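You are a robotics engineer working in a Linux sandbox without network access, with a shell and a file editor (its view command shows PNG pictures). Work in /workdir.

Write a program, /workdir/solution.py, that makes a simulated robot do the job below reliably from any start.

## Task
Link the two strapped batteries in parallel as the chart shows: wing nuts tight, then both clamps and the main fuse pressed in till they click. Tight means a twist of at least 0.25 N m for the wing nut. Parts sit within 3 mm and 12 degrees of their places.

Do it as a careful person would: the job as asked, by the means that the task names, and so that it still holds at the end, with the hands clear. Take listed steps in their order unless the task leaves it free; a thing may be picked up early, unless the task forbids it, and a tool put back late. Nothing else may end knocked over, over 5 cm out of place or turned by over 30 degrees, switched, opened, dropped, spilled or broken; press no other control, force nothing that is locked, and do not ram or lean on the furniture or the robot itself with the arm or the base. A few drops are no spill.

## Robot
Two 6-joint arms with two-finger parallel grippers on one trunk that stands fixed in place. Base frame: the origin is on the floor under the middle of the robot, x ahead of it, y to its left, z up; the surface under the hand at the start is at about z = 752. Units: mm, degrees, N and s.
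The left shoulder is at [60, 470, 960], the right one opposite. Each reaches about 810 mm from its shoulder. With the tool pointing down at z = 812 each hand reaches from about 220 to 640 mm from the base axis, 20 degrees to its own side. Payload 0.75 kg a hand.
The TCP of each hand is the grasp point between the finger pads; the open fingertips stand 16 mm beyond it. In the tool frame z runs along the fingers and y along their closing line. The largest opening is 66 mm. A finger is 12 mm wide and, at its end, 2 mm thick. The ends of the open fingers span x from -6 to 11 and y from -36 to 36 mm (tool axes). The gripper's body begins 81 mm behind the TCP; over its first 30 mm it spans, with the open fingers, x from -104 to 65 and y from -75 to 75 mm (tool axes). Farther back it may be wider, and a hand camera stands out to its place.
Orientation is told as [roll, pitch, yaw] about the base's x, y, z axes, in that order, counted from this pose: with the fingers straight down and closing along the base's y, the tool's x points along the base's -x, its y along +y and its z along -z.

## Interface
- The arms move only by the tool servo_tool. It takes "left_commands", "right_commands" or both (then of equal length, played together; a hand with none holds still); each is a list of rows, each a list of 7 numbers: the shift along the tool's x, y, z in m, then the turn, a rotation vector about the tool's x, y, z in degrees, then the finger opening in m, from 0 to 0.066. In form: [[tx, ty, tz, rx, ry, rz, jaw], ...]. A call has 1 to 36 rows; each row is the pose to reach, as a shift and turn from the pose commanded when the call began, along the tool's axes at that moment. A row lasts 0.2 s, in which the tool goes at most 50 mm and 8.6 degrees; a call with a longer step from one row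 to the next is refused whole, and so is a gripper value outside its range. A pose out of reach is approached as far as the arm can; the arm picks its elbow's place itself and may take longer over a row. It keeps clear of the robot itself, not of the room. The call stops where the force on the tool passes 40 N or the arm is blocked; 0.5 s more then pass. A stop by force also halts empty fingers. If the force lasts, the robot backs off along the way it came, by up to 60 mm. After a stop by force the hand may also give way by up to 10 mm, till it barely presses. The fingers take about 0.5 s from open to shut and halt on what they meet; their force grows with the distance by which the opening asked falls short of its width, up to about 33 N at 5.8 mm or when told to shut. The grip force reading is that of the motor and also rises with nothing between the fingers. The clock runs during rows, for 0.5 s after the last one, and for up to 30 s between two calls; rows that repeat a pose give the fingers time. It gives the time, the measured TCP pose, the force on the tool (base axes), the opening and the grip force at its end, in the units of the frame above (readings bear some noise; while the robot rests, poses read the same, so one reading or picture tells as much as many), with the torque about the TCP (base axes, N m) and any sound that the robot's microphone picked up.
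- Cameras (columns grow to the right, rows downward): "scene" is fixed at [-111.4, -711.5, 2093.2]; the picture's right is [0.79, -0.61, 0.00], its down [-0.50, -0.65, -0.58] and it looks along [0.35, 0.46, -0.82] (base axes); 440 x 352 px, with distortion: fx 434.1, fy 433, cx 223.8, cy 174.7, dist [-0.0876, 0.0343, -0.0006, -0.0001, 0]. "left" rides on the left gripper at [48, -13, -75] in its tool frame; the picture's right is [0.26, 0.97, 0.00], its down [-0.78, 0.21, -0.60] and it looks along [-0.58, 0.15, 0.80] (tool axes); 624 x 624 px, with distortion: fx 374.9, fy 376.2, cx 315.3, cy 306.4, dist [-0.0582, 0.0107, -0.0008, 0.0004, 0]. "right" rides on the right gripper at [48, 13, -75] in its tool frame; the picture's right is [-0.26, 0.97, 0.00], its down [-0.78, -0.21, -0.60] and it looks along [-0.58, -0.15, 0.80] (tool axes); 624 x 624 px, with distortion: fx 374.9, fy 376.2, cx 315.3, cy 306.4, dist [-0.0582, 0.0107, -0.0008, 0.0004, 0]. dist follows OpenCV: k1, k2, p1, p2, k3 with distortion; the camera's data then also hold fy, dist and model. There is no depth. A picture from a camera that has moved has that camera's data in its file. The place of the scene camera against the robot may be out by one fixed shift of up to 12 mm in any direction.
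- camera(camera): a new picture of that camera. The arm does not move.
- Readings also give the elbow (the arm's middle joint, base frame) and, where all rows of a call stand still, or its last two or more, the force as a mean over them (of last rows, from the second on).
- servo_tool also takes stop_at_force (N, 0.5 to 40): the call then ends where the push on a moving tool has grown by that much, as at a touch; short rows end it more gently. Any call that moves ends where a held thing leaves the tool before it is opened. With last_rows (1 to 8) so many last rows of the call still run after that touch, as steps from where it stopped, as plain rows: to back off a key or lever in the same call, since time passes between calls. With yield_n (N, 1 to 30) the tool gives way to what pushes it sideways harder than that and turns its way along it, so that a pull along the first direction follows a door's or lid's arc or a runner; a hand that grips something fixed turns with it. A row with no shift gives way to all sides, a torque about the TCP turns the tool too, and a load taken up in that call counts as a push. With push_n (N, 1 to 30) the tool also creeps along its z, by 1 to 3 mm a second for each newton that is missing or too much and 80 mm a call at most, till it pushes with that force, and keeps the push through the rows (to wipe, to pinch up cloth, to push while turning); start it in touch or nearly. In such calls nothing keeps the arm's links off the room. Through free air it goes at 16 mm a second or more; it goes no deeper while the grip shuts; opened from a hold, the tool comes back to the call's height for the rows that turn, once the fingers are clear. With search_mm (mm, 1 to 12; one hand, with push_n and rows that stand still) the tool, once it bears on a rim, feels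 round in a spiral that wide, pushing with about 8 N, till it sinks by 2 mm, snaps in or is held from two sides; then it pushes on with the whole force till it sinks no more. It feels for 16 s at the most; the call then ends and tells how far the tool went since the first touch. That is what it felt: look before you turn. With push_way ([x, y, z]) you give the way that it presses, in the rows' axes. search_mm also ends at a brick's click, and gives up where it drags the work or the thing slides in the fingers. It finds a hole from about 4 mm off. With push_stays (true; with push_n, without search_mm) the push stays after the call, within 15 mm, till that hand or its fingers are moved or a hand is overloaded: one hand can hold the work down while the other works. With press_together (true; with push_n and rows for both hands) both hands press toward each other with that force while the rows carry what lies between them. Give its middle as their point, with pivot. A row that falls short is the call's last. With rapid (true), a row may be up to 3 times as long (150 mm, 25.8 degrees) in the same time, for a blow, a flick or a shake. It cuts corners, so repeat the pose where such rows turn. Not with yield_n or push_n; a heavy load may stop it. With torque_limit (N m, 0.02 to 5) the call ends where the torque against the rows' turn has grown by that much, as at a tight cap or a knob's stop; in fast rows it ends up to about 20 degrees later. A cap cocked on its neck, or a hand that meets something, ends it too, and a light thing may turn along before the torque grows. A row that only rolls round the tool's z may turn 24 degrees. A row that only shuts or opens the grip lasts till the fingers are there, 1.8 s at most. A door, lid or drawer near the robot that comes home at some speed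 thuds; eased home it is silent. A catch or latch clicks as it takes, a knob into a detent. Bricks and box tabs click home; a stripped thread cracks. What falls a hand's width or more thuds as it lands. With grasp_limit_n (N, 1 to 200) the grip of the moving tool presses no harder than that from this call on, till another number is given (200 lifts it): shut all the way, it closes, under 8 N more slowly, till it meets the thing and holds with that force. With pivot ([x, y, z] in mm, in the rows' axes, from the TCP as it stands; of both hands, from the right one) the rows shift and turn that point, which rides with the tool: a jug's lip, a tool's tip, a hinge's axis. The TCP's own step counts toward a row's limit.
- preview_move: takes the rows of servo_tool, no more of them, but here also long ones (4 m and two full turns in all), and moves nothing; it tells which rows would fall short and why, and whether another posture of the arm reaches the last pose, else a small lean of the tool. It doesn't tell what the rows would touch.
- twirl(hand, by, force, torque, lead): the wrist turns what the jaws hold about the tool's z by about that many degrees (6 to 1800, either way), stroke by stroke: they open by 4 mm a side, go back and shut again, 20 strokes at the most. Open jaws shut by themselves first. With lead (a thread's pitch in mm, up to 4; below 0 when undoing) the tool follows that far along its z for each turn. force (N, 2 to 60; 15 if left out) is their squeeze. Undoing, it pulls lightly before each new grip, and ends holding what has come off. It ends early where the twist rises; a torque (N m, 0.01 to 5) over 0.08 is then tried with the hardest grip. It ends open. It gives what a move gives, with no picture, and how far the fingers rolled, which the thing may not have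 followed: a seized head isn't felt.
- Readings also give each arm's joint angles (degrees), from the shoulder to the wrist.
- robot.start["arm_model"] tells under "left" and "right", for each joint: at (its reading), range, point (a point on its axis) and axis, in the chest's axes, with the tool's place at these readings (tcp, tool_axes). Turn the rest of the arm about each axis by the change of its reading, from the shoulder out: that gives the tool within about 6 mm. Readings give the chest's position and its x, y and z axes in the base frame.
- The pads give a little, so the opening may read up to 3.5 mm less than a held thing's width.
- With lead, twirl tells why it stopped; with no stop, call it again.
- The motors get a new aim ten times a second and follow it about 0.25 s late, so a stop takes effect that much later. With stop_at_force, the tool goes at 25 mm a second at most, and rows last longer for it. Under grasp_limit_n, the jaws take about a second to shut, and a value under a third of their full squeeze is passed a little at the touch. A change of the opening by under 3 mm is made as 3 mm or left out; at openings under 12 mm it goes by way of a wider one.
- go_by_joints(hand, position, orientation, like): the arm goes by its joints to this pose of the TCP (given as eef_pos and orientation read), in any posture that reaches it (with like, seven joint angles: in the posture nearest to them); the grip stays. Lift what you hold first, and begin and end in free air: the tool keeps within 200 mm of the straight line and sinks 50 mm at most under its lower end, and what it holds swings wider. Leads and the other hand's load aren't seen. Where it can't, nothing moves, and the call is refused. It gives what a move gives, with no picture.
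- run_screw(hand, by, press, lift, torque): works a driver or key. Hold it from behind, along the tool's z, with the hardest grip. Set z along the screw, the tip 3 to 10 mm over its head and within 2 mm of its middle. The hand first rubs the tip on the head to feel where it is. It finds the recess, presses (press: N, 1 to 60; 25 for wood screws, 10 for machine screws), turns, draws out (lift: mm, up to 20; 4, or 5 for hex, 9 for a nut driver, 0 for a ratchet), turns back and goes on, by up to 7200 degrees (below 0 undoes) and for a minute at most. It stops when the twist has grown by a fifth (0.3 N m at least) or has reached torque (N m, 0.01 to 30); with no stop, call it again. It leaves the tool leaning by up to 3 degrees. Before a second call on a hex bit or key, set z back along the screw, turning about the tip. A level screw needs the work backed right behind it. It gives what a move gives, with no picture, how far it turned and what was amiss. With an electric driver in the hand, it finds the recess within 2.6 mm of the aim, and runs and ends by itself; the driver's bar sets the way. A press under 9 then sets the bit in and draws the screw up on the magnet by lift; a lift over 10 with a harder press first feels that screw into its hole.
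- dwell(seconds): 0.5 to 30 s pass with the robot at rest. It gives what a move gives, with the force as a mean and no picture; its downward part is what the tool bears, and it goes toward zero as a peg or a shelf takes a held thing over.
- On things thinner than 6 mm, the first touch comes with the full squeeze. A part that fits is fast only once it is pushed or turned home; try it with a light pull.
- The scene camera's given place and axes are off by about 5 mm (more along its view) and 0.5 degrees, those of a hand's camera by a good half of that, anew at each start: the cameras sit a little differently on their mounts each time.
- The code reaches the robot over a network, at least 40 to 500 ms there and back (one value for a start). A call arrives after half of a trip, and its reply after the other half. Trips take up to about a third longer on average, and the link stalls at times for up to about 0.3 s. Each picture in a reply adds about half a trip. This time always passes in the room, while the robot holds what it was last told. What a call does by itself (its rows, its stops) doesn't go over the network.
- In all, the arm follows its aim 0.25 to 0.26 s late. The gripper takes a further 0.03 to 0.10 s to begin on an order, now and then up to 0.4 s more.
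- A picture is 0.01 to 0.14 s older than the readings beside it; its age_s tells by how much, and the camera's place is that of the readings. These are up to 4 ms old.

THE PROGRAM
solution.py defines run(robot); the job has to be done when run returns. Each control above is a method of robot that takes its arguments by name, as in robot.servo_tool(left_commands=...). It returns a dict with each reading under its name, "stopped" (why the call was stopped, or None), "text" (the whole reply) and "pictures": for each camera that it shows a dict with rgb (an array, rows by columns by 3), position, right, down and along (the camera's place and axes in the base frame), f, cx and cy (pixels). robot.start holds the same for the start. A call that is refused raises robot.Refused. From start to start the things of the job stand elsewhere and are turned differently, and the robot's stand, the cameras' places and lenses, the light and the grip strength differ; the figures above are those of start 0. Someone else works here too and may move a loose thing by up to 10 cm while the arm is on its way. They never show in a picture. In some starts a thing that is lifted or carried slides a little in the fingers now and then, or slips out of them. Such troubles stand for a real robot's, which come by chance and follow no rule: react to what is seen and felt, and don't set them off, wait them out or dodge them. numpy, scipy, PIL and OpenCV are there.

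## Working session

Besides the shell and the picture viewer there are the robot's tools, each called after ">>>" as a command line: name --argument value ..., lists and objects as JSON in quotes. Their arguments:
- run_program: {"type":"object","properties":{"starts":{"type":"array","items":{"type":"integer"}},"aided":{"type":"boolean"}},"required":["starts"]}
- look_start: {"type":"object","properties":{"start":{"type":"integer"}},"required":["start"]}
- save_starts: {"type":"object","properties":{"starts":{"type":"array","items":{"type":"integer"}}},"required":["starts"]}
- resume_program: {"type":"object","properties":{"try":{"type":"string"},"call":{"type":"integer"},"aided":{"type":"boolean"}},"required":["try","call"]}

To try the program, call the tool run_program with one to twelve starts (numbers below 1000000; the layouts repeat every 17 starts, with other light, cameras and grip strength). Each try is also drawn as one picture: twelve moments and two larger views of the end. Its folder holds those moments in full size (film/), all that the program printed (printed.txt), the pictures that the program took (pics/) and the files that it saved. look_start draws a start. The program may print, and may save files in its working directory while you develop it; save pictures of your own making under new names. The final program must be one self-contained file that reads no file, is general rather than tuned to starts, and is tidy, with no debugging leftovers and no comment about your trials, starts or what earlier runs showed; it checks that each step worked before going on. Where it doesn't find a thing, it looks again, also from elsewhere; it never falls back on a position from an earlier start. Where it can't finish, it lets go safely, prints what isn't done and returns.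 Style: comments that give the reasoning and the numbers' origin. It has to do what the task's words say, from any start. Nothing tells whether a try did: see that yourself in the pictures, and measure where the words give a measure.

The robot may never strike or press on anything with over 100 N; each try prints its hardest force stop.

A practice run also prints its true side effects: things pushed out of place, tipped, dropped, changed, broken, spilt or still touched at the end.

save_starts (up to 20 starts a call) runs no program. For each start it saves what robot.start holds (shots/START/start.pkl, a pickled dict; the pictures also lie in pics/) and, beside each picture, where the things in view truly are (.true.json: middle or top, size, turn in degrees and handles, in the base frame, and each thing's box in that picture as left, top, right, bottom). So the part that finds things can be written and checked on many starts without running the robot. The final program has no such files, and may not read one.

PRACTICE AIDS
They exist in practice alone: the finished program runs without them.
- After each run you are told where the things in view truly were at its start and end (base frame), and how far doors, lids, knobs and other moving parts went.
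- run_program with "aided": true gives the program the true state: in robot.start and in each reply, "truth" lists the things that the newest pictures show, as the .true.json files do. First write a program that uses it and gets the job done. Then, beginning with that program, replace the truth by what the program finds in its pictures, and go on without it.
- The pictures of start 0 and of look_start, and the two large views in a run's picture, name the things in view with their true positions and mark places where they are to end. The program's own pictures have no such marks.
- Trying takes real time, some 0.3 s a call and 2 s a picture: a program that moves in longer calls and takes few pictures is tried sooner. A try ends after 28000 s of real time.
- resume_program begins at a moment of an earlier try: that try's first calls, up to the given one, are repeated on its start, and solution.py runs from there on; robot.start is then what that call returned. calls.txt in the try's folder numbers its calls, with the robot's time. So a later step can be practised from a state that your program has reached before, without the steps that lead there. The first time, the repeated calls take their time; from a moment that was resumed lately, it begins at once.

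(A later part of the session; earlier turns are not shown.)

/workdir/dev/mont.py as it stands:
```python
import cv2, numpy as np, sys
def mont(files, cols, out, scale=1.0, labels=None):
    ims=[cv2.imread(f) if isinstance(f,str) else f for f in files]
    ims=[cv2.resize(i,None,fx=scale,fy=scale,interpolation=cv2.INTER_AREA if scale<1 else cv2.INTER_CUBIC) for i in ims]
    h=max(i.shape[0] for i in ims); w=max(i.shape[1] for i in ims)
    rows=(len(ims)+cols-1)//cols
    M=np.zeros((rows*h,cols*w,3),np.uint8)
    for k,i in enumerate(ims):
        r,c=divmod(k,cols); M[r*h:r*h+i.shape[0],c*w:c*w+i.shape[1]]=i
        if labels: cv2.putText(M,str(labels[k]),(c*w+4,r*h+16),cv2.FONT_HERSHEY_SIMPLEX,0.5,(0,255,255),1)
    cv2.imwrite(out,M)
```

>>> run_program --starts '[212,213,214,215,216,217,218,219,220,221,222,223]'

```text
start 212: the program ran to its end; ended at 1848 s after 1098 calls; force stops 2, the hardest at 48 N; side effects: none; picture: runs/056_start212/film.png
truly, at the start (base frame, mm): red ring lug middle [321.0, -178.0, 746.0], turned -128.0 degrees; red ring lug middle [294.0, -339.0, 746.0], turned 108.0 degrees; black ring lug middle [321.0, 599.0, 746.0], turned -68.0 degrees; black ring lug middle [305.0, 437.0, 746.0], turned 56.0 degrees; wing nut middle [492.0, -154.0, 751.0], turned -34.0 degrees; wing nut middle [350.0, -274.0, 751.0], turned 39.0 degrees; red push-on clamp middle [652.0, -398.0, 752.0], turned -178.0 degrees; wing nut middle [392.0, 384.0, 751.0], turned -20.0 degrees; wing nut middle [455.0, 451.0, 751.0], turned 27.0 degrees; black push-on clamp middle [643.0, 611.0, 752.0], turned 6.0 degrees; main fuse middle [626.0, 544.0, 759.0], turned -6.0 degrees; red link middle [282.0, -254.0, 745.0]; black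 link middle [339.0, 516.0, 745.0]
truly, at the end (base frame, mm): red ring lug middle [327.0, 202.0, 929.0], turned -113.0 degrees; red ring lug middle [326.0, 38.0, 929.0], turned 118.0 degrees; black ring lug middle [614.0, 202.0, 929.0], turned -63.0 degrees; black ring lug middle [614.0, 38.0, 929.0], turned 62.0 degrees; wing nut middle [335.0, 20.0, 937.0], turned -43.0 degrees; wing nut middle [605.0, 20.0, 937.0], turned -66.0 degrees; red push-on clamp middle [395.0, 6.0, 935.0], turned -91.0 degrees; wing nut middle [605.0, 220.0, 937.0], turned 38.0 degrees; black push-on clamp middle [545.0, 234.0, 935.0], turned -91.0 degrees; main fuse middle [675.0, -194.0, 779.0], turned -90.0 degrees; red link middle [303.0, 119.0, 928.0]; red feed middle [467.0, -145.0, 816.0]; black feed middle [546.0, 388.0, 841.0]; black link middle [639.0, 120.0, 928.0]
Trouble with the nut on the left + stud: the robot refused a move: row 1 steps farther than a row can; nothing moved.
All done.

start 213: the program ran to its end; ended at 1917 s after 1125 calls; force stops 1, the hardest at 47 N; side effects: none; picture: runs/056_start213/film.png
truly, at the start (base frame, mm): red ring lug middle [283.0, -250.0, 746.0], turned -123.0 degrees; red ring lug middle [269.0, -413.0, 746.0], turned 113.0 degrees; black ring lug middle [273.0, 515.0, 746.0], turned -67.0 degrees; black ring lug middle [260.0, 352.0, 746.0], turned 57.0 degrees; wing nut middle [346.0, -251.0, 751.0], turned 5.0 degrees; wing nut middle [464.0, -189.0, 751.0], turned -18.0 degrees; red push-on clamp middle [607.0, -436.0, 752.0], turned -176.0 degrees; wing nut middle [371.0, 344.0, 751.0], turned 14.0 degrees; wing nut middle [419.0, 396.0, 751.0], turned -8.0 degrees; black push-on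 clamp middle [597.0, 587.0, 752.0], turned -3.0 degrees; main fuse middle [560.0, 477.0, 759.0], turned 4.0 degrees; red link middle [251.0, -329.0, 745.0]; black link middle [292.0, 431.0, 745.0]
truly, at the end (base frame, mm): red ring lug middle [276.0, 151.0, 929.0], turned -117.0 degrees; red ring lug middle [276.0, -12.0, 929.0], turned 119.0 degrees; black ring lug middle [564.0, 152.0, 929.0], turned -63.0 degrees; black ring lug middle [564.0, -12.0, 929.0], turned 63.0 degrees; wing nut middle [555.0, -30.0, 937.0], turned -73.0 degrees; wing nut middle [285.0, -30.0, 937.0], turned -60.0 degrees; red push-on clamp middle [345.0, -44.0, 935.0], turned -90.0 degrees; wing nut middle [285.0, 170.0, 937.0], turned -178.0 degrees; wing nut middle [555.0, 170.0, 937.0], turned 20.0 degrees; black push-on clamp middle [495.0, 184.0, 935.0], turned -90.0 degrees; main fuse middle [625.0, -244.0, 779.0], turned -90.0 degrees; red link middle [250.0, 69.0, 928.0]; red feed middle [418.0, -196.0, 816.0]; black feed middle [494.0, 341.0, 841.0]; black link middle [589.0, 70.0, 928.0]
Trouble with the nut on the right + stud: the robot refused a move: row 1 steps farther than a row can; nothing moved.
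Trouble with the black clamp: the left arm was stopped: stopped in row 8 (left hand): the held thing left the tool; the commanded pose is now the measured one.
All done.

start 214: the program ran to its end; ended at 385 s after 250 calls; force stops 0; side effects: none; picture: runs/056_start214/film.png
truly, at the start (base frame, mm): red ring lug middle [366.0, -229.0, 746.0], turned -102.0 degrees; red ring lug middle [410.0, -386.0, 746.0], turned 133.0 degrees; black ring lug middle [319.0, 562.0, 746.0], turned -49.0 degrees; black ring lug middle [355.0, 402.0, 746.0], turned 75.0 degrees; wing nut middle [310.0, -131.0, 751.0], turned 24.0 degrees; wing nut middle [518.0, -154.0, 751.0], turned 48.0 degrees; red push-on clamp middle [666.0, -359.0, 752.0], turned -172.0 degrees; wing nut middle [453.0, 360.0, 751.0], turned 18.0 degrees; wing nut middle [426.0, 440.0, 751.0], turned -4.0 degrees; black push-on clamp middle [623.0, 625.0, 752.0], turned 3.0 degrees; main fuse middle [553.0, 396.0, 759.0], turned 15.0 degrees; red link middle [363.0, -314.0, 745.0]
truly, at the end (base frame, mm): red ring lug middle [366.0, -229.0, 746.0], turned -102.0 degrees; red ring lug middle [410.0, -386.0, 746.0], turned 133.0 degrees; black ring lug middle [319.0, 562.0, 746.0], turned -49.0 degrees; black ring lug middle [355.0, 402.0, 746.0], turned 75.0 degrees; red push-on clamp middle [666.0, -359.0, 752.0], turned -172.0 degrees; wing nut middle [426.0, 440.0, 751.0], turned -4.0 degrees; black push-on clamp middle [623.0, 625.0, 752.0], turned 3.0 degrees; main fuse middle [553.0, 396.0, 759.0], turned 15.0 degrees; black link middle [362.0, 488.0, 745.0]; red link middle [363.0, -314.0, 745.0]; black feed middle [532.0, 517.0, 745.0]; fuse rest middle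 [554.0, 395.0, 746.0], turned 15.0 degrees; red feed middle [534.0, -280.0, 745.0]
Trouble with finding the batteries: the batteries were not found.
Trouble with finding the batteries: the batteries were not found.
Trouble with finding the batteries: the batteries were not found.
Trouble with finding the batteries: the batteries were not found.
Trouble with finding the batteries: the batteries were not found.
Not done: finding the batteries; the red link; the black link; the nut on the right - stud; the nut on the right + stud; the nut on the left - stud; the nut on the left + stud; the red clamp; laying out the fuse; the black clamp; the fuse; standing back.

start 215: the program ran to its end; ended at 1499 s after 1115 calls; force stops 0; side effects: none; picture: runs/056_start215/film.png
truly, at the start (base frame, mm): red ring lug middle [316.0, -365.0, 746.0], turned -113.0 degrees; red ring lug middle [331.0, -527.0, 746.0], turned 123.0 degrees; black ring lug middle [391.0, 412.0, 746.0], turned -86.0 degrees; black ring lug middle [326.0, 262.0, 746.0], turned 39.0 degrees; wing nut middle [436.0, -362.0, 751.0], turned -28.0 degrees; wing nut middle [532.0, -468.0, 751.0], turned 22.0 degrees; red push-on clamp middle [676.0, -544.0, 752.0], turned 174.0 degrees; wing nut middle [290.0, 196.0, 751.0], turned -27.0 degrees; wing nut middle [348.0, 169.0, 751.0], turned 45.0 degrees; black push-on clamp middle [619.0, 450.0, 752.0], turned 6.0 degrees; main fuse middle [608.0, 349.0, 759.0], turned 1.0 degrees; black link middle [382.0, 326.0, 745.0]; red link middle [298.0, -448.0, 745.0]
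truly, at the end (base frame, mm): red ring lug middle [329.0, 1.0, 929.0], turned -108.0 degrees; red ring lug middle [326.0, -162.0, 929.0], turned 117.0 degrees; black ring lug middle [615.0, 1.0, 929.0], turned -62.0 degrees; black ring lug middle [615.0, -163.0, 929.0], turned 62.0 degrees; wing nut middle [335.0, -180.0, 937.0], turned 102.0 degrees; wing nut middle [605.0, -180.0, 937.0], turned -89.0 degrees; red push-on clamp middle [395.0, -194.0, 935.0], turned -88.0 degrees; wing nut middle [605.0, 20.0, 937.0], turned 32.0 degrees; wing nut middle [335.0, 20.0, 937.0], turned -3.0 degrees; black push-on clamp middle [545.0, 34.0, 935.0], turned -91.0 degrees; main fuse middle [675.0, -395.0, 779.0], turned -90.0 degrees; red link middle [305.0, -82.0, 928.0]; red feed middle [477.0, -351.0, 826.0]; black feed middle [542.0, 189.0, 841.0]; black link middle [641.0, -81.0, 928.0]
Trouble with the nut on the left + stud: the wing nut did not run down tight.
All done.

start 216: the program ran to its end; ended at 1548 s after 1048 calls; force stops 1, the hardest at 45 N; side effects: none; picture: runs/056_start216/film.png
truly, at the start (base frame, mm): red ring lug middle [298.0, -245.0, 746.0], turned -109.0 degrees; red ring lug middle [324.0, -406.0, 746.0], turned 127.0 degrees; black ring lug middle [324.0, 440.0, 746.0], turned -58.0 degrees; black ring lug middle [336.0, 277.0, 746.0], turned 66.0 degrees; wing nut middle [529.0, -317.0, 751.0], turned 6.0 degrees; wing nut middle [490.0, -239.0, 751.0], turned -19.0 degrees; red push-on clamp middle [677.0, -481.0, 752.0], turned -175.0 degrees; wing nut middle [433.0, 329.0, 751.0], turned 26.0 degrees; wing nut middle [533.0, 439.0, 751.0], turned -20.0 degrees; black push-on clamp middle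 [616.0, 487.0, 752.0], turned -2.0 degrees; main fuse middle [564.0, 285.0, 759.0], turned 5.0 degrees; black link middle [356.0, 360.0, 745.0]; red link middle [286.0, -330.0, 745.0]; fuse rest middle [564.0, 283.0, 746.0], turned 5.0 degrees
truly, at the end (base frame, mm): red ring lug middle [326.0, 101.0, 929.0], turned -117.0 degrees; red ring lug middle [326.0, -62.0, 929.0], turned 120.0 degrees; black ring lug middle [614.0, 102.0, 929.0], turned -63.0 degrees; black ring lug middle [614.0, -62.0, 929.0], turned 62.0 degrees; wing nut middle [605.0, -80.0, 937.0], turned -83.0 degrees; wing nut middle [335.0, -80.0, 937.0], turned -37.0 degrees; red push-on clamp middle [395.0, -94.0, 935.0], turned -90.0 degrees; wing nut middle [335.0, 120.0, 937.0], turned -172.0 degrees; wing nut middle [605.0, 120.0, 937.0], turned 17.0 degrees; black push-on clamp middle [545.0, 134.0, 935.0], turned -91.0 degrees; main fuse middle [675.0, -294.0, 779.0], turned 90.0 degrees; red link middle [300.0, 19.0, 928.0]; red feed middle [469.0, -248.0, 817.0]; black feed middle [541.0, 281.0, 840.0]; black link middle [639.0, 20.0, 928.0]; fuse rest middle [565.0, 281.0, 746.0], turned 4.0 degrees
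Trouble with the nut on the right + stud: the robot refused a move: row 1 steps farther than a row can; nothing moved.
Trouble with the black clamp: the black clamp was not seen on its post.
All done.

start 217: the program ran to its end; ended at 1835 s after 1192 calls; force stops 1, the hardest at 45 N; side effects: none; picture: runs/056_start217/film.png
truly, at the start (base frame, mm): red ring lug middle [296.0, -269.0, 746.0], turned -120.0 degrees; red ring lug middle [291.0, -432.0, 746.0], turned 116.0 degrees; black ring lug middle [362.0, 480.0, 746.0], turned -77.0 degrees; black ring lug middle [321.0, 322.0, 746.0], turned 47.0 degrees; wing nut middle [524.0, -259.0, 751.0], turned 31.0 degrees; wing nut middle [547.0, -357.0, 751.0], turned 3.0 degrees; red push-on clamp middle [646.0, -479.0, 752.0], turned -179.0 degrees; wing nut middle [390.0, 361.0, 751.0], turned -6.0 degrees; wing nut middle [466.0, 295.0, 751.0], turned -19.0 degrees; main fuse middle [656.0, 441.0, 759.0], turned 5.0 degrees; black link middle [367.0, 394.0, 745.0]; red link middle [268.0, -350.0, 745.0]
truly, at the end (base frame, mm): red ring lug middle [327.0, 102.0, 929.0], turned -114.0 degrees; red ring lug middle [326.0, -62.0, 929.0], turned 117.0 degrees; black ring lug middle [614.0, 101.0, 929.0], turned -62.0 degrees; black ring lug middle [614.0, -63.0, 929.0], turned 62.0 degrees; wing nut middle [335.0, -80.0, 937.0], turned 119.0 degrees; wing nut middle [605.0, -80.0, 937.0], turned -80.0 degrees; red push-on clamp middle [396.0, -94.0, 935.0], turned -87.0 degrees; wing nut middle [605.0, 120.0, 937.0], turned 39.0 degrees; wing nut middle [335.0, 120.0, 937.0], turned -175.0 degrees; black push-on clamp middle [546.0, 134.0, 935.0], turned -92.0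 degrees; main fuse middle [675.0, -294.0, 779.0], turned -90.0 degrees; red link middle [303.0, 19.0, 928.0]; red feed middle [471.0, -247.0, 820.0]; black feed middle [548.0, 295.0, 842.0]; black link middle [640.0, 19.0, 928.0]
Trouble with the nut on the left + stud: the robot refused a move: row 1 steps farther than a row can; nothing moved.
All done.

start 218: the program ran to its end; ended at 1793 s after 1170 calls; force stops 0; side effects: none; picture: runs/056_start218/film.png
truly, at the start (base frame, mm): red ring lug middle [332.0, -189.0, 746.0], turned -106.0 degrees; red ring lug middle [366.0, -349.0, 746.0], turned 130.0 degrees; black ring lug middle [311.0, 579.0, 746.0], turned -52.0 degrees; black ring lug middle [340.0, 418.0, 746.0], turned 72.0 degrees; wing nut middle [389.0, -151.0, 751.0], turned 22.0 degrees; wing nut middle [450.0, -172.0, 751.0], turned 13.0 degrees; red push-on clamp middle [686.0, -364.0, 752.0], turned 174.0 degrees; wing nut middle [480.0, 425.0, 751.0], turned 22.0 degrees; wing nut middle [423.0, 476.0, 751.0], turned -5.0 degrees; black push-on clamp middle [606.0, 629.0, 752.0], turned -6.0 degrees; black link middle [351.0, 503.0, 745.0]
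truly, at the end (base frame, mm): red ring lug middle [326.0, 38.0, 929.0], turned 117.0 degrees; black ring lug middle [614.0, 202.0, 929.0], turned -62.0 degrees; black ring lug middle [614.0, 38.0, 929.0], turned 62.0 degrees; wing nut middle [605.0, 20.0, 937.0], turned -72.0 degrees; wing nut middle [335.0, 20.0, 937.0], turned -37.0 degrees; red push-on clamp middle [395.0, 6.0, 935.0], turned -89.0 degrees; wing nut middle [605.0, 220.0, 937.0], turned 23.0 degrees; wing nut middle [335.0, 220.0, 937.0], turned -160.0 degrees; black push-on clamp middle [545.0, 234.0, 935.0], turned -89.0 degrees; main fuse middle [675.0, -194.0, 779.0], turned -90.0 degrees; red link middle [301.0, 120.0, 928.0]; red feed middle [476.0, -152.0, 824.0]; black feed middle [536.0, 382.0, 838.0]; black link middle [639.0, 120.0, 928.0]
Trouble with the red clamp: the right arm fell short of a pose.
All done.

start 219: the program ran to its end; ended at 1768 s after 1141 calls; force stops 1, the hardest at 40 N; side effects: none; picture: runs/056_start219/film.png
truly, at the start (base frame, mm): red ring lug middle [384.0, -225.0, 746.0], turned -115.0 degrees; red ring lug middle [393.0, -388.0, 746.0], turned 121.0 degrees; black ring lug middle [349.0, 504.0, 746.0], turned -43.0 degrees; black ring lug middle [403.0, 350.0, 746.0], turned 81.0 degrees; wing nut middle [491.0, -220.0, 751.0], turned -6.0 degrees; wing nut middle [481.0, -293.0, 751.0], turned 47.0 degrees; red push-on clamp middle [723.0, -402.0, 752.0], turned -174.0 degrees; wing nut middle [603.0, 326.0, 751.0], turned 10.0 degrees; wing nut middle [480.0, 374.0, 751.0], turned 47.0 degrees; black push-on clamp middle [697.0, 591.0, 752.0], turned 5.0 degrees; main fuse middle [654.0, 485.0, 759.0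], turned -31.0 degrees; black link middle [400.0, 436.0, 745.0]; red link middle [363.0, -308.0, 745.0]
truly, at the end (base frame, mm): red ring lug middle [378.0, 152.0, 929.0], turned -111.0 degrees; red ring lug middle [376.0, -12.0, 929.0], turned 118.0 degrees; black ring lug middle [664.0, 152.0, 929.0], turned -63.0 degrees; black ring lug middle [664.0, -12.0, 929.0], turned 62.0 degrees; wing nut middle [385.0, -30.0, 937.0], turned 109.0 degrees; wing nut middle [655.0, -30.0, 937.0], turned 104.0 degrees; red push-on clamp middle [445.0, -44.0, 935.0], turned -90.0 degrees; wing nut middle [655.0, 170.0, 937.0], turned 38.0 degrees; black push-on clamp middle [596.0, 184.0, 935.0], turned -93.0 degrees; main fuse middle [725.0, -244.0, 779.0], turned -90.0 degrees; red link middle [354.0, 68.0, 928.0]; red feed middle [521.0, -198.0, 820.0]; black feed middle [598.0, 343.0, 842.0]; black link middle [689.0, 70.0, 928.0]
All done.

start 220: the program ran to its end; ended at 2189 s after 1374 calls; force stops 0; side effects: none; picture: runs/056_start220/film.png
truly, at the start (base frame, mm): red ring lug middle [290.0, -340.0, 746.0], turned -120.0 degrees; red ring lug middle [284.0, -503.0, 746.0], turned 115.0 degrees; black ring lug middle [337.0, 461.0, 746.0], turned -77.0 degrees; black ring lug middle [294.0, 304.0, 746.0], turned 47.0 degrees; wing nut middle [379.0, -304.0, 751.0], turned -31.0 degrees; wing nut middle [295.0, -418.0, 751.0], turned 30.0 degrees; red push-on clamp middle [621.0, -500.0, 752.0], turned 180.0 degrees; wing nut middle [428.0, 278.0, 751.0], turned -14.0 degrees; wing nut middle [397.0, 334.0, 751.0], turned -5.0 degrees; black push-on clamp middle [553.0, 475.0, 752.0], turned -4.0 degrees; main fuse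 middle [588.0, 402.0, 759.0], turned 28.0 degrees; black link middle [340.0, 375.0, 745.0]
truly, at the end (base frame, mm): red ring lug middle [278.0, 52.0, 929.0], turned -111.0 degrees; red ring lug middle [277.0, -112.0, 929.0], turned 117.0 degrees; black ring lug middle [565.0, 51.0, 929.0], turned -62.0 degrees; black ring lug middle [565.0, -112.0, 929.0], turned 62.0 degrees; wing nut middle [285.0, -130.0, 937.0], turned 113.0 degrees; wing nut middle [555.0, -130.0, 937.0], turned 106.0 degrees; red push-on clamp middle [345.0, -144.0, 935.0], turned -89.0 degrees; wing nut middle [285.0, 70.0, 937.0], turned 177.0 degrees; wing nut middle [555.0, 70.0, 937.0], turned 24.0 degrees; black push-on clamp middle [496.0, 84.0, 935.0], turned -95.0 degrees; main fuse middle [625.0, -344.0, 780.0], turned 90.0 degrees; red link middle [254.0, -31.0, 928.0]; red feed middle [424.0, -300.0, 824.0]; black feed middle [492.0, 234.0, 841.0]; black link middle [591.0, -31.0, 928.0]
Trouble with the fuse: the fuse was not seen in its clips.
Trouble with the fuse: the fuse was not seen in its clips.
Trouble with the fuse: the fuse was not seen in its clips.
Trouble with the fuse: the fuse was not seen in its clips.
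All done.

start 221: the program ran to its end; ended at 1765 s after 1129 calls; force stops 0; side effects: none; picture: runs/056_start221/film.png
truly, at the start (base frame, mm): red ring lug middle [266.0, -259.0, 746.0], turned -95.0 degrees; red ring lug middle [331.0, -409.0, 746.0], turned 141.0 degrees; black ring lug middle [315.0, 541.0, 746.0], turned -69.0 degrees; black ring lug middle [296.0, 379.0, 746.0], turned 55.0 degrees; wing nut middle [365.0, -215.0, 751.0], turned -33.0 degrees; wing nut middle [363.0, -319.0, 751.0], turned 14.0 degrees; red push-on clamp middle [630.0, -429.0, 752.0], turned 174.0 degrees; wing nut middle [411.0, 356.0, 751.0], turned -22.0 degrees; wing nut middle [363.0, 401.0, 751.0], turned 5.0 degrees; black push-on clamp middle [607.0, 566.0, 752.0], turned 5.0 degrees; main fuse middle [583.0, 501.0, 759.0], turned -3.0 degrees; black link middle [331.0, 457.0, 745.0]; red link middle [275.0, -344.0, 745.0]
truly, at the end (base frame, mm): red ring lug middle [275.0, 152.0, 929.0], turned -117.0 degrees; red ring lug middle [276.0, -12.0, 929.0], turned 118.0 degrees; black ring lug middle [564.0, 152.0, 929.0], turned -63.0 degrees; black ring lug middle [564.0, -12.0, 929.0], turned 62.0 degrees; wing nut middle [285.0, -30.0, 937.0], turned -65.0 degrees; wing nut middle [555.0, -30.0, 937.0], turned -73.0 degrees; red push-on clamp middle [345.0, -44.0, 935.0], turned -90.0 degrees; wing nut middle [285.0, 170.0, 937.0], turned 180.0 degrees; wing nut middle [555.0, 170.0, 937.0], turned 23.0 degrees; black push-on clamp middle [495.0, 184.0, 935.0], turned -91.0 degrees; main fuse middle [625.0, -244.0, 779.0], turned -90.0 degrees; red link middle [250.0, 69.0, 928.0]; red feed middle [423.0, -202.0,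 822.0]; black feed middle [498.0, 341.0, 842.0]; black link middle [589.0, 70.0, 928.0]
All done.

start 222: the program ran to its end; ended at 1580 s after 1110 calls; force stops 0; side effects: none; picture: runs/056_start222/film.png
truly, at the start (base frame, mm): red ring lug middle [307.0, -295.0, 746.0], turned -101.0 degrees; red ring lug middle [355.0, -451.0, 746.0], turned 135.0 degrees; black ring lug middle [295.0, 517.0, 746.0], turned -57.0 degrees; black ring lug middle [308.0, 354.0, 746.0], turned 67.0 degrees; wing nut middle [542.0, -240.0, 751.0], turned 9.0 degrees; wing nut middle [415.0, -371.0, 751.0], turned 12.0 degrees; red push-on clamp middle [643.0, -512.0, 752.0], turned -173.0 degrees; wing nut middle [437.0, 287.0, 751.0], turned -30.0 degrees; wing nut middle [450.0, 444.0, 751.0], turned -20.0 degrees; black push-on clamp middle [637.0, 517.0, 752.0], turned 5.0 degrees; main fuse middle [636.0, 436.0, 759.0], turned 1.0 degrees; black link middle [327.0, 438.0, 745.0]
truly, at the end (base frame, mm): red ring lug middle [327.0, -62.0, 929.0], turned 117.0 degrees; black ring lug middle [615.0, 102.0, 929.0], turned -60.0 degrees; black ring lug middle [614.0, -62.0, 929.0], turned 62.0 degrees; wing nut middle [605.0, -80.0, 937.0], turned -75.0 degrees; wing nut middle [335.0, -80.0, 937.0], turned -62.0 degrees; red push-on clamp middle [395.0, -94.0, 935.0], turned -89.0 degrees; wing nut middle [605.0, 120.0, 937.0], turned -148.0 degrees; black push-on clamp middle [545.0, 134.0, 935.0], turned -91.0 degrees; main fuse middle [675.0, -294.0, 779.0], turned -90.0 degrees; red link middle [306.0, 18.0, 928.0]; red feed middle [465.0, -242.0, 814.0]; black feed middle [545.0, 288.0, 842.0]; black link middle [640.0,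 20.0, 928.0]
All done.

start 223: the program ran to its end; ended at 2046 s after 1188 calls; force stops 1, the hardest at 50 N; side effects: none; picture: runs/056_start223/film.png
truly, at the start (base frame, mm): red ring lug middle [364.0, -407.0, 746.0], turned -104.0 degrees; red ring lug middle [404.0, -566.0, 746.0], turned 132.0 degrees; black ring lug middle [324.0, 412.0, 746.0], turned -53.0 degrees; black ring lug middle [350.0, 251.0, 746.0], turned 71.0 degrees; wing nut middle [431.0, -415.0, 751.0], turned 30.0 degrees; wing nut middle [289.0, -345.0, 751.0], turned 38.0 degrees; red push-on clamp middle [634.0, -577.0, 752.0], turned -180.0 degrees; wing nut middle [482.0, 190.0, 751.0], turned -2.0 degrees; wing nut middle [409.0, 189.0, 751.0], turned -13.0 degrees; black push-on clamp middle [620.0, 457.0, 752.0], turned -8.0 degrees; main fuse middle [568.0, 318.0, 759.0], turned -5.0 degrees; black link middle [362.0, 336.0, 745.0]
truly, at the end (base frame, mm): red ring lug middle [327.0, 1.0, 929.0], turned -111.0 degrees; red ring lug middle [316.0, -168.0, 929.0], turned 112.0 degrees; black ring lug middle [615.0, 1.0, 929.0], turned -61.0 degrees; black ring lug middle [614.0, -162.0, 929.0], turned 62.0 degrees; wing nut middle [335.0, -180.0, 937.0], turned -28.0 degrees; wing nut middle [605.0, -180.0, 937.0], turned -99.0 degrees; red push-on clamp middle [395.0, -194.0, 935.0], turned -90.0 degrees; wing nut middle [335.0, 20.0, 937.0], turned -165.0 degrees; wing nut middle [605.0, 20.0, 937.0], turned 35.0 degrees; black push-on clamp middle [545.0, 34.0, 935.0], turned -89.0 degrees; main fuse middle [675.0, -395.0, 779.0], turned -90.0 degrees; red link middle [302.0, -83.0, 928.0]; red feed middle [468.0, -344.0, 818.0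]; black feed middle [537.0, 186.0, 840.0]; black link middle [640.0, -81.0, 928.0]
Trouble with the nut on the right + stud: the robot refused a move: row 1 steps farther than a row can; nothing moved.
Trouble with the fuse: the fuse was not seen in its clips.
All done.
```

```bash
cd /workdir
sed -n '100,102p' runs/056_start223/calls.txt; ls runs/056_start214/pics | head -8 | tr '\n' ' '; ls runs/056_start214/pics | wc -l; cat > dev/pics.py <<'F'
# pics.py RUN idx... [-c u,v,h] [-s] [-n]: pictures of an unaided run
import sys,glob,cv2,numpy as np,os; sys.path.insert(0,'/workdir/dev')
from mont import mont
a=sys.argv[1:];o={}
while len(a)>2 and a[-2] in('-c','-s','-n'): o[a[-2]]=a[-1];a=a[:-2]
run=glob.glob(f'/workdir/runs/{a[0]}*')[0];num=lambda f:int(os.path.basename(f).split('_')[0])
S=set()
for x in a[1:]: S|=set(range(int(x.split('-')[0]),int(x.split('-')[-1])+1))
F=sorted((f for f in glob.glob(run+'/pics/*.png') if num(f) in S and 'scene' not in f),key=num);ims=[]
for f in F:
    im=cv2.rotate((255*(cv2.imread(f)/255.)**.75).astype(np.uint8),cv2.ROTATE_180)
    if '-c' in o: u,v,h=map(int,o['-c'].split(','));im=im[max(0,v-h):v+h,max(0,u-h):u+h]
    ims.append(im)
mont(ims,int(o.get('-n',min(4,len(ims)))),'/workdir/view/a.png',float(o.get('-s',.5)),[os.path.basename(f)[:-4] for f in F])
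F
ls runs/056_start214/pics | grep png | tr '\n' ' ' | cut -c1-400
```

```text
100 164.7 s camera
101 166.1 s servo_tool
102 167.2 s servo_tool
000_left.json 000_left.png 000_right.json 000_right.png 000_scene.json 000_scene.png 005_left.json 005_left.png 156
000_left.png 000_right.png 000_scene.png 005_left.png 009_left.png 012_left.png 016_left.png 020_left.png 024_left.png 028_left.png 032_left.png 037_right.png 040_right.png 044_right.png 048_right.png 051_right.png 055_right.png 059_right.png 068_left.png 071_left.png 075_left.png 079_left.png 083_left.png 087_left.png 091_left.png 094_left.png 099_right.png 103_right.png 106_right.png 110_right.p
```

```bash
cd /workdir; python dev/pics.py 056_start214 16 37-59 -s 0.5
```

```text
(no output)
```

View /workdir/view/a.png

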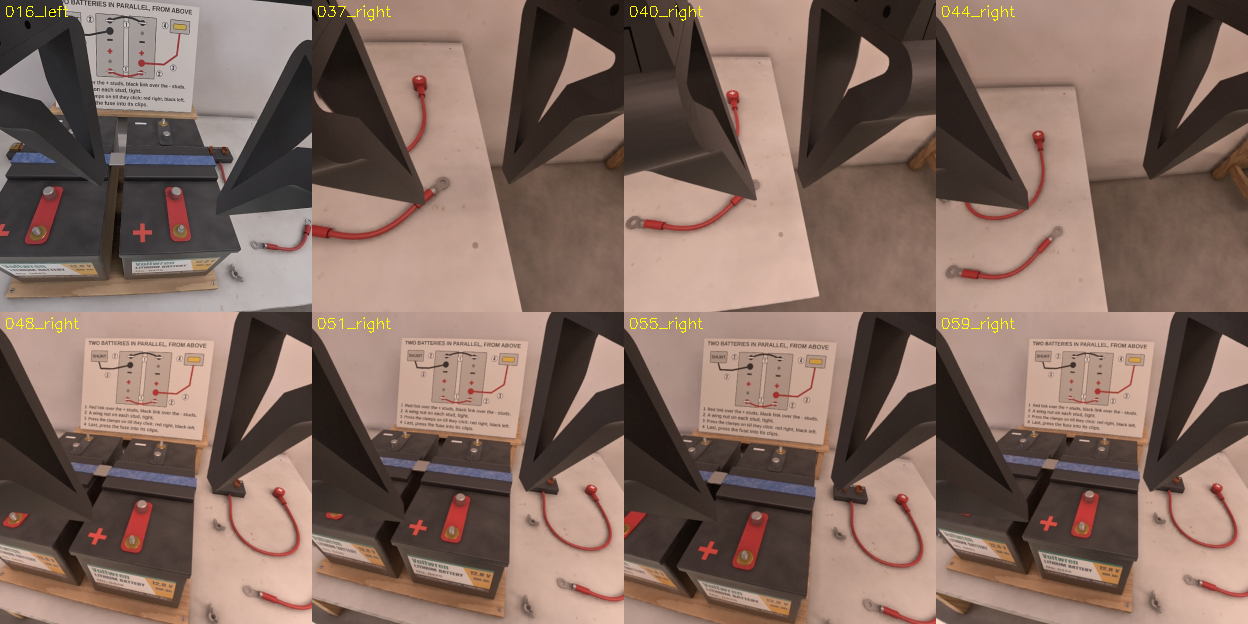

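```bash
cd /workdir; sed -n 1,94p src/p4*
```

```text
# ------------------------------------------------------------------ calibration
# The motors read each joint with a fixed error (degrees at the wrist), and each hand camera sits a
# few mm off its given place. A Kalman filter learns both, with the batteries' pose, from every
# picture that shows the batteries or the fingers.

ARM_NOISE = spread(0.5, 0.5, 0.5, 0.12, 0.12, 0.12)     # what fixed errors leave unexplained
FINGER_NOISE = spread(0.2, 0.2, 0.3, 0.5, 0.5, 0.5)


def camera_pose(picture):
    axes = np.array([picture["right"], picture["down"], picture["along"]]).T
    return pose(picture["position"], Rotation.from_matrix(axes).as_matrix())


class Calibration:
    JOINTS = {"left": slice(0, 6), "right": slice(12, 18)}
    MOUNT = {"left": slice(6, 12), "right": slice(18, 24)}
    BANK = slice(24, 28)                                # x, y, z and yaw of the battery pair

    def __init__(self, mounts):
        self.given_mounts = mounts
        # The task puts the batteries' tray at about z = 752; their washers are 170 mm higher.
        self.state = np.r_[np.zeros(24), 450.0, 0.0, 922.0, 0.0]
        arm = [0.6, 0.7, 0.9, 2.5, 2.5, 2.5, 3.0, 3.0, 3.5, 0.35, 0.35, 0.35]
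        self.covariance = spread(*arm, *arm, 150, 150, 2, 5)

    def true_tool(self, hand, read, joints, state=None):
        errors = (self.state if state is None else state)[self.JOINTS[hand]]
        return forward(hand, joints + errors) @ inv(forward(hand, joints)) @ read

    def read_tool(self, hand, tool, like):
        """What the motors read when the tool truly has this pose."""
        joints = backward(hand, tool, like)
        return forward(hand, joints - self.state[self.JOINTS[hand]]) @ inv(forward(hand, joints)) @ tool

    def mount(self, hand, state=None):
        return nudged(self.given_mounts[hand], (self.state if state is None else state)[self.MOUNT[hand]])

    def bank(self, state=None):
        x, y, z, yaw = (self.state if state is None else state)[self.BANK]
        return upright((x, y, z), yaw)

    def _slope(self, model, state):
        frame = model(state)
        steps = 1e-3 * np.eye(len(state))
        return frame, np.array([change_to(frame, model(state + step)) for step in steps]).T / 1e-3

    def expect(self, model):
        """The pose that model(state) gives, with its covariance."""
        frame, slope = self._slope(model, self.state)
        return frame, slope @ self.covariance @ slope.T

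    def learn(self, model, match, noise):
        """Takes in a measured pose, unless it lies far outside what is known (6 sigma)."""
        weight = match.information @ inv(np.eye(6) + noise @ match.information)
        known, state = inv(self.covariance), self.state
        for _ in range(3):
            frame, slope = self._slope(model, state)
            total = known + slope.T @ weight @ slope
            miss = change_to(frame, match.pose)
            step = np.linalg.solve(total, slope.T @ weight @ miss + known @ (self.state - state))
            state, miss = state + step, miss - slope @ step
        surprise = miss @ weight @ miss + (state - self.state) @ known @ (state - self.state)
        if surprise < 36:
            self.state, self.covariance = state, inv(total)
        return surprise < 36


class View(Picture):
    """A hand camera's picture, placed in the base frame by the calibration."""

    def __init__(self, data, calibration, hand, joints, opening):
        super().__init__(data)
        self.calibration, self.hand = calibration, hand
        self.read = camera_pose(data) @ inv(calibration.given_mounts[hand])
        self.joints = backward(hand, self.read, joints)
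        self.fingers = finger_shape(opening)
        self._place()

    def _camera(self, state=None):
        return (self.calibration.true_tool(self.hand, self.read, self.joints, state)
                @ self.calibration.mount(self.hand, state))

    def _place(self):
        self.tool = self.calibration.true_tool(self.hand, self.read, self.joints)
        self.camera = self._camera()
        self.screens[:1] = [(self.fingers, inv(self.calibration.mount(self.hand)), 1.0)]

    def _finger_model(self, state):
        return inv(self.calibration.mount(self.hand, state))

    def finger_guesses(self):
```

```bash
cd /workdir && wc -l src/*
```

```text
   168 src/p1_geom.py
   295 src/p2_vision.py
   170 src/p3_models.py
   298 src/p4_calib.py
   257 src/p5_motion.py
   546 src/p6_job.py
   166 src/p7_links.py
   327 src/p8_nuts.py
   195 src/p9_job.py
  2422 total
```

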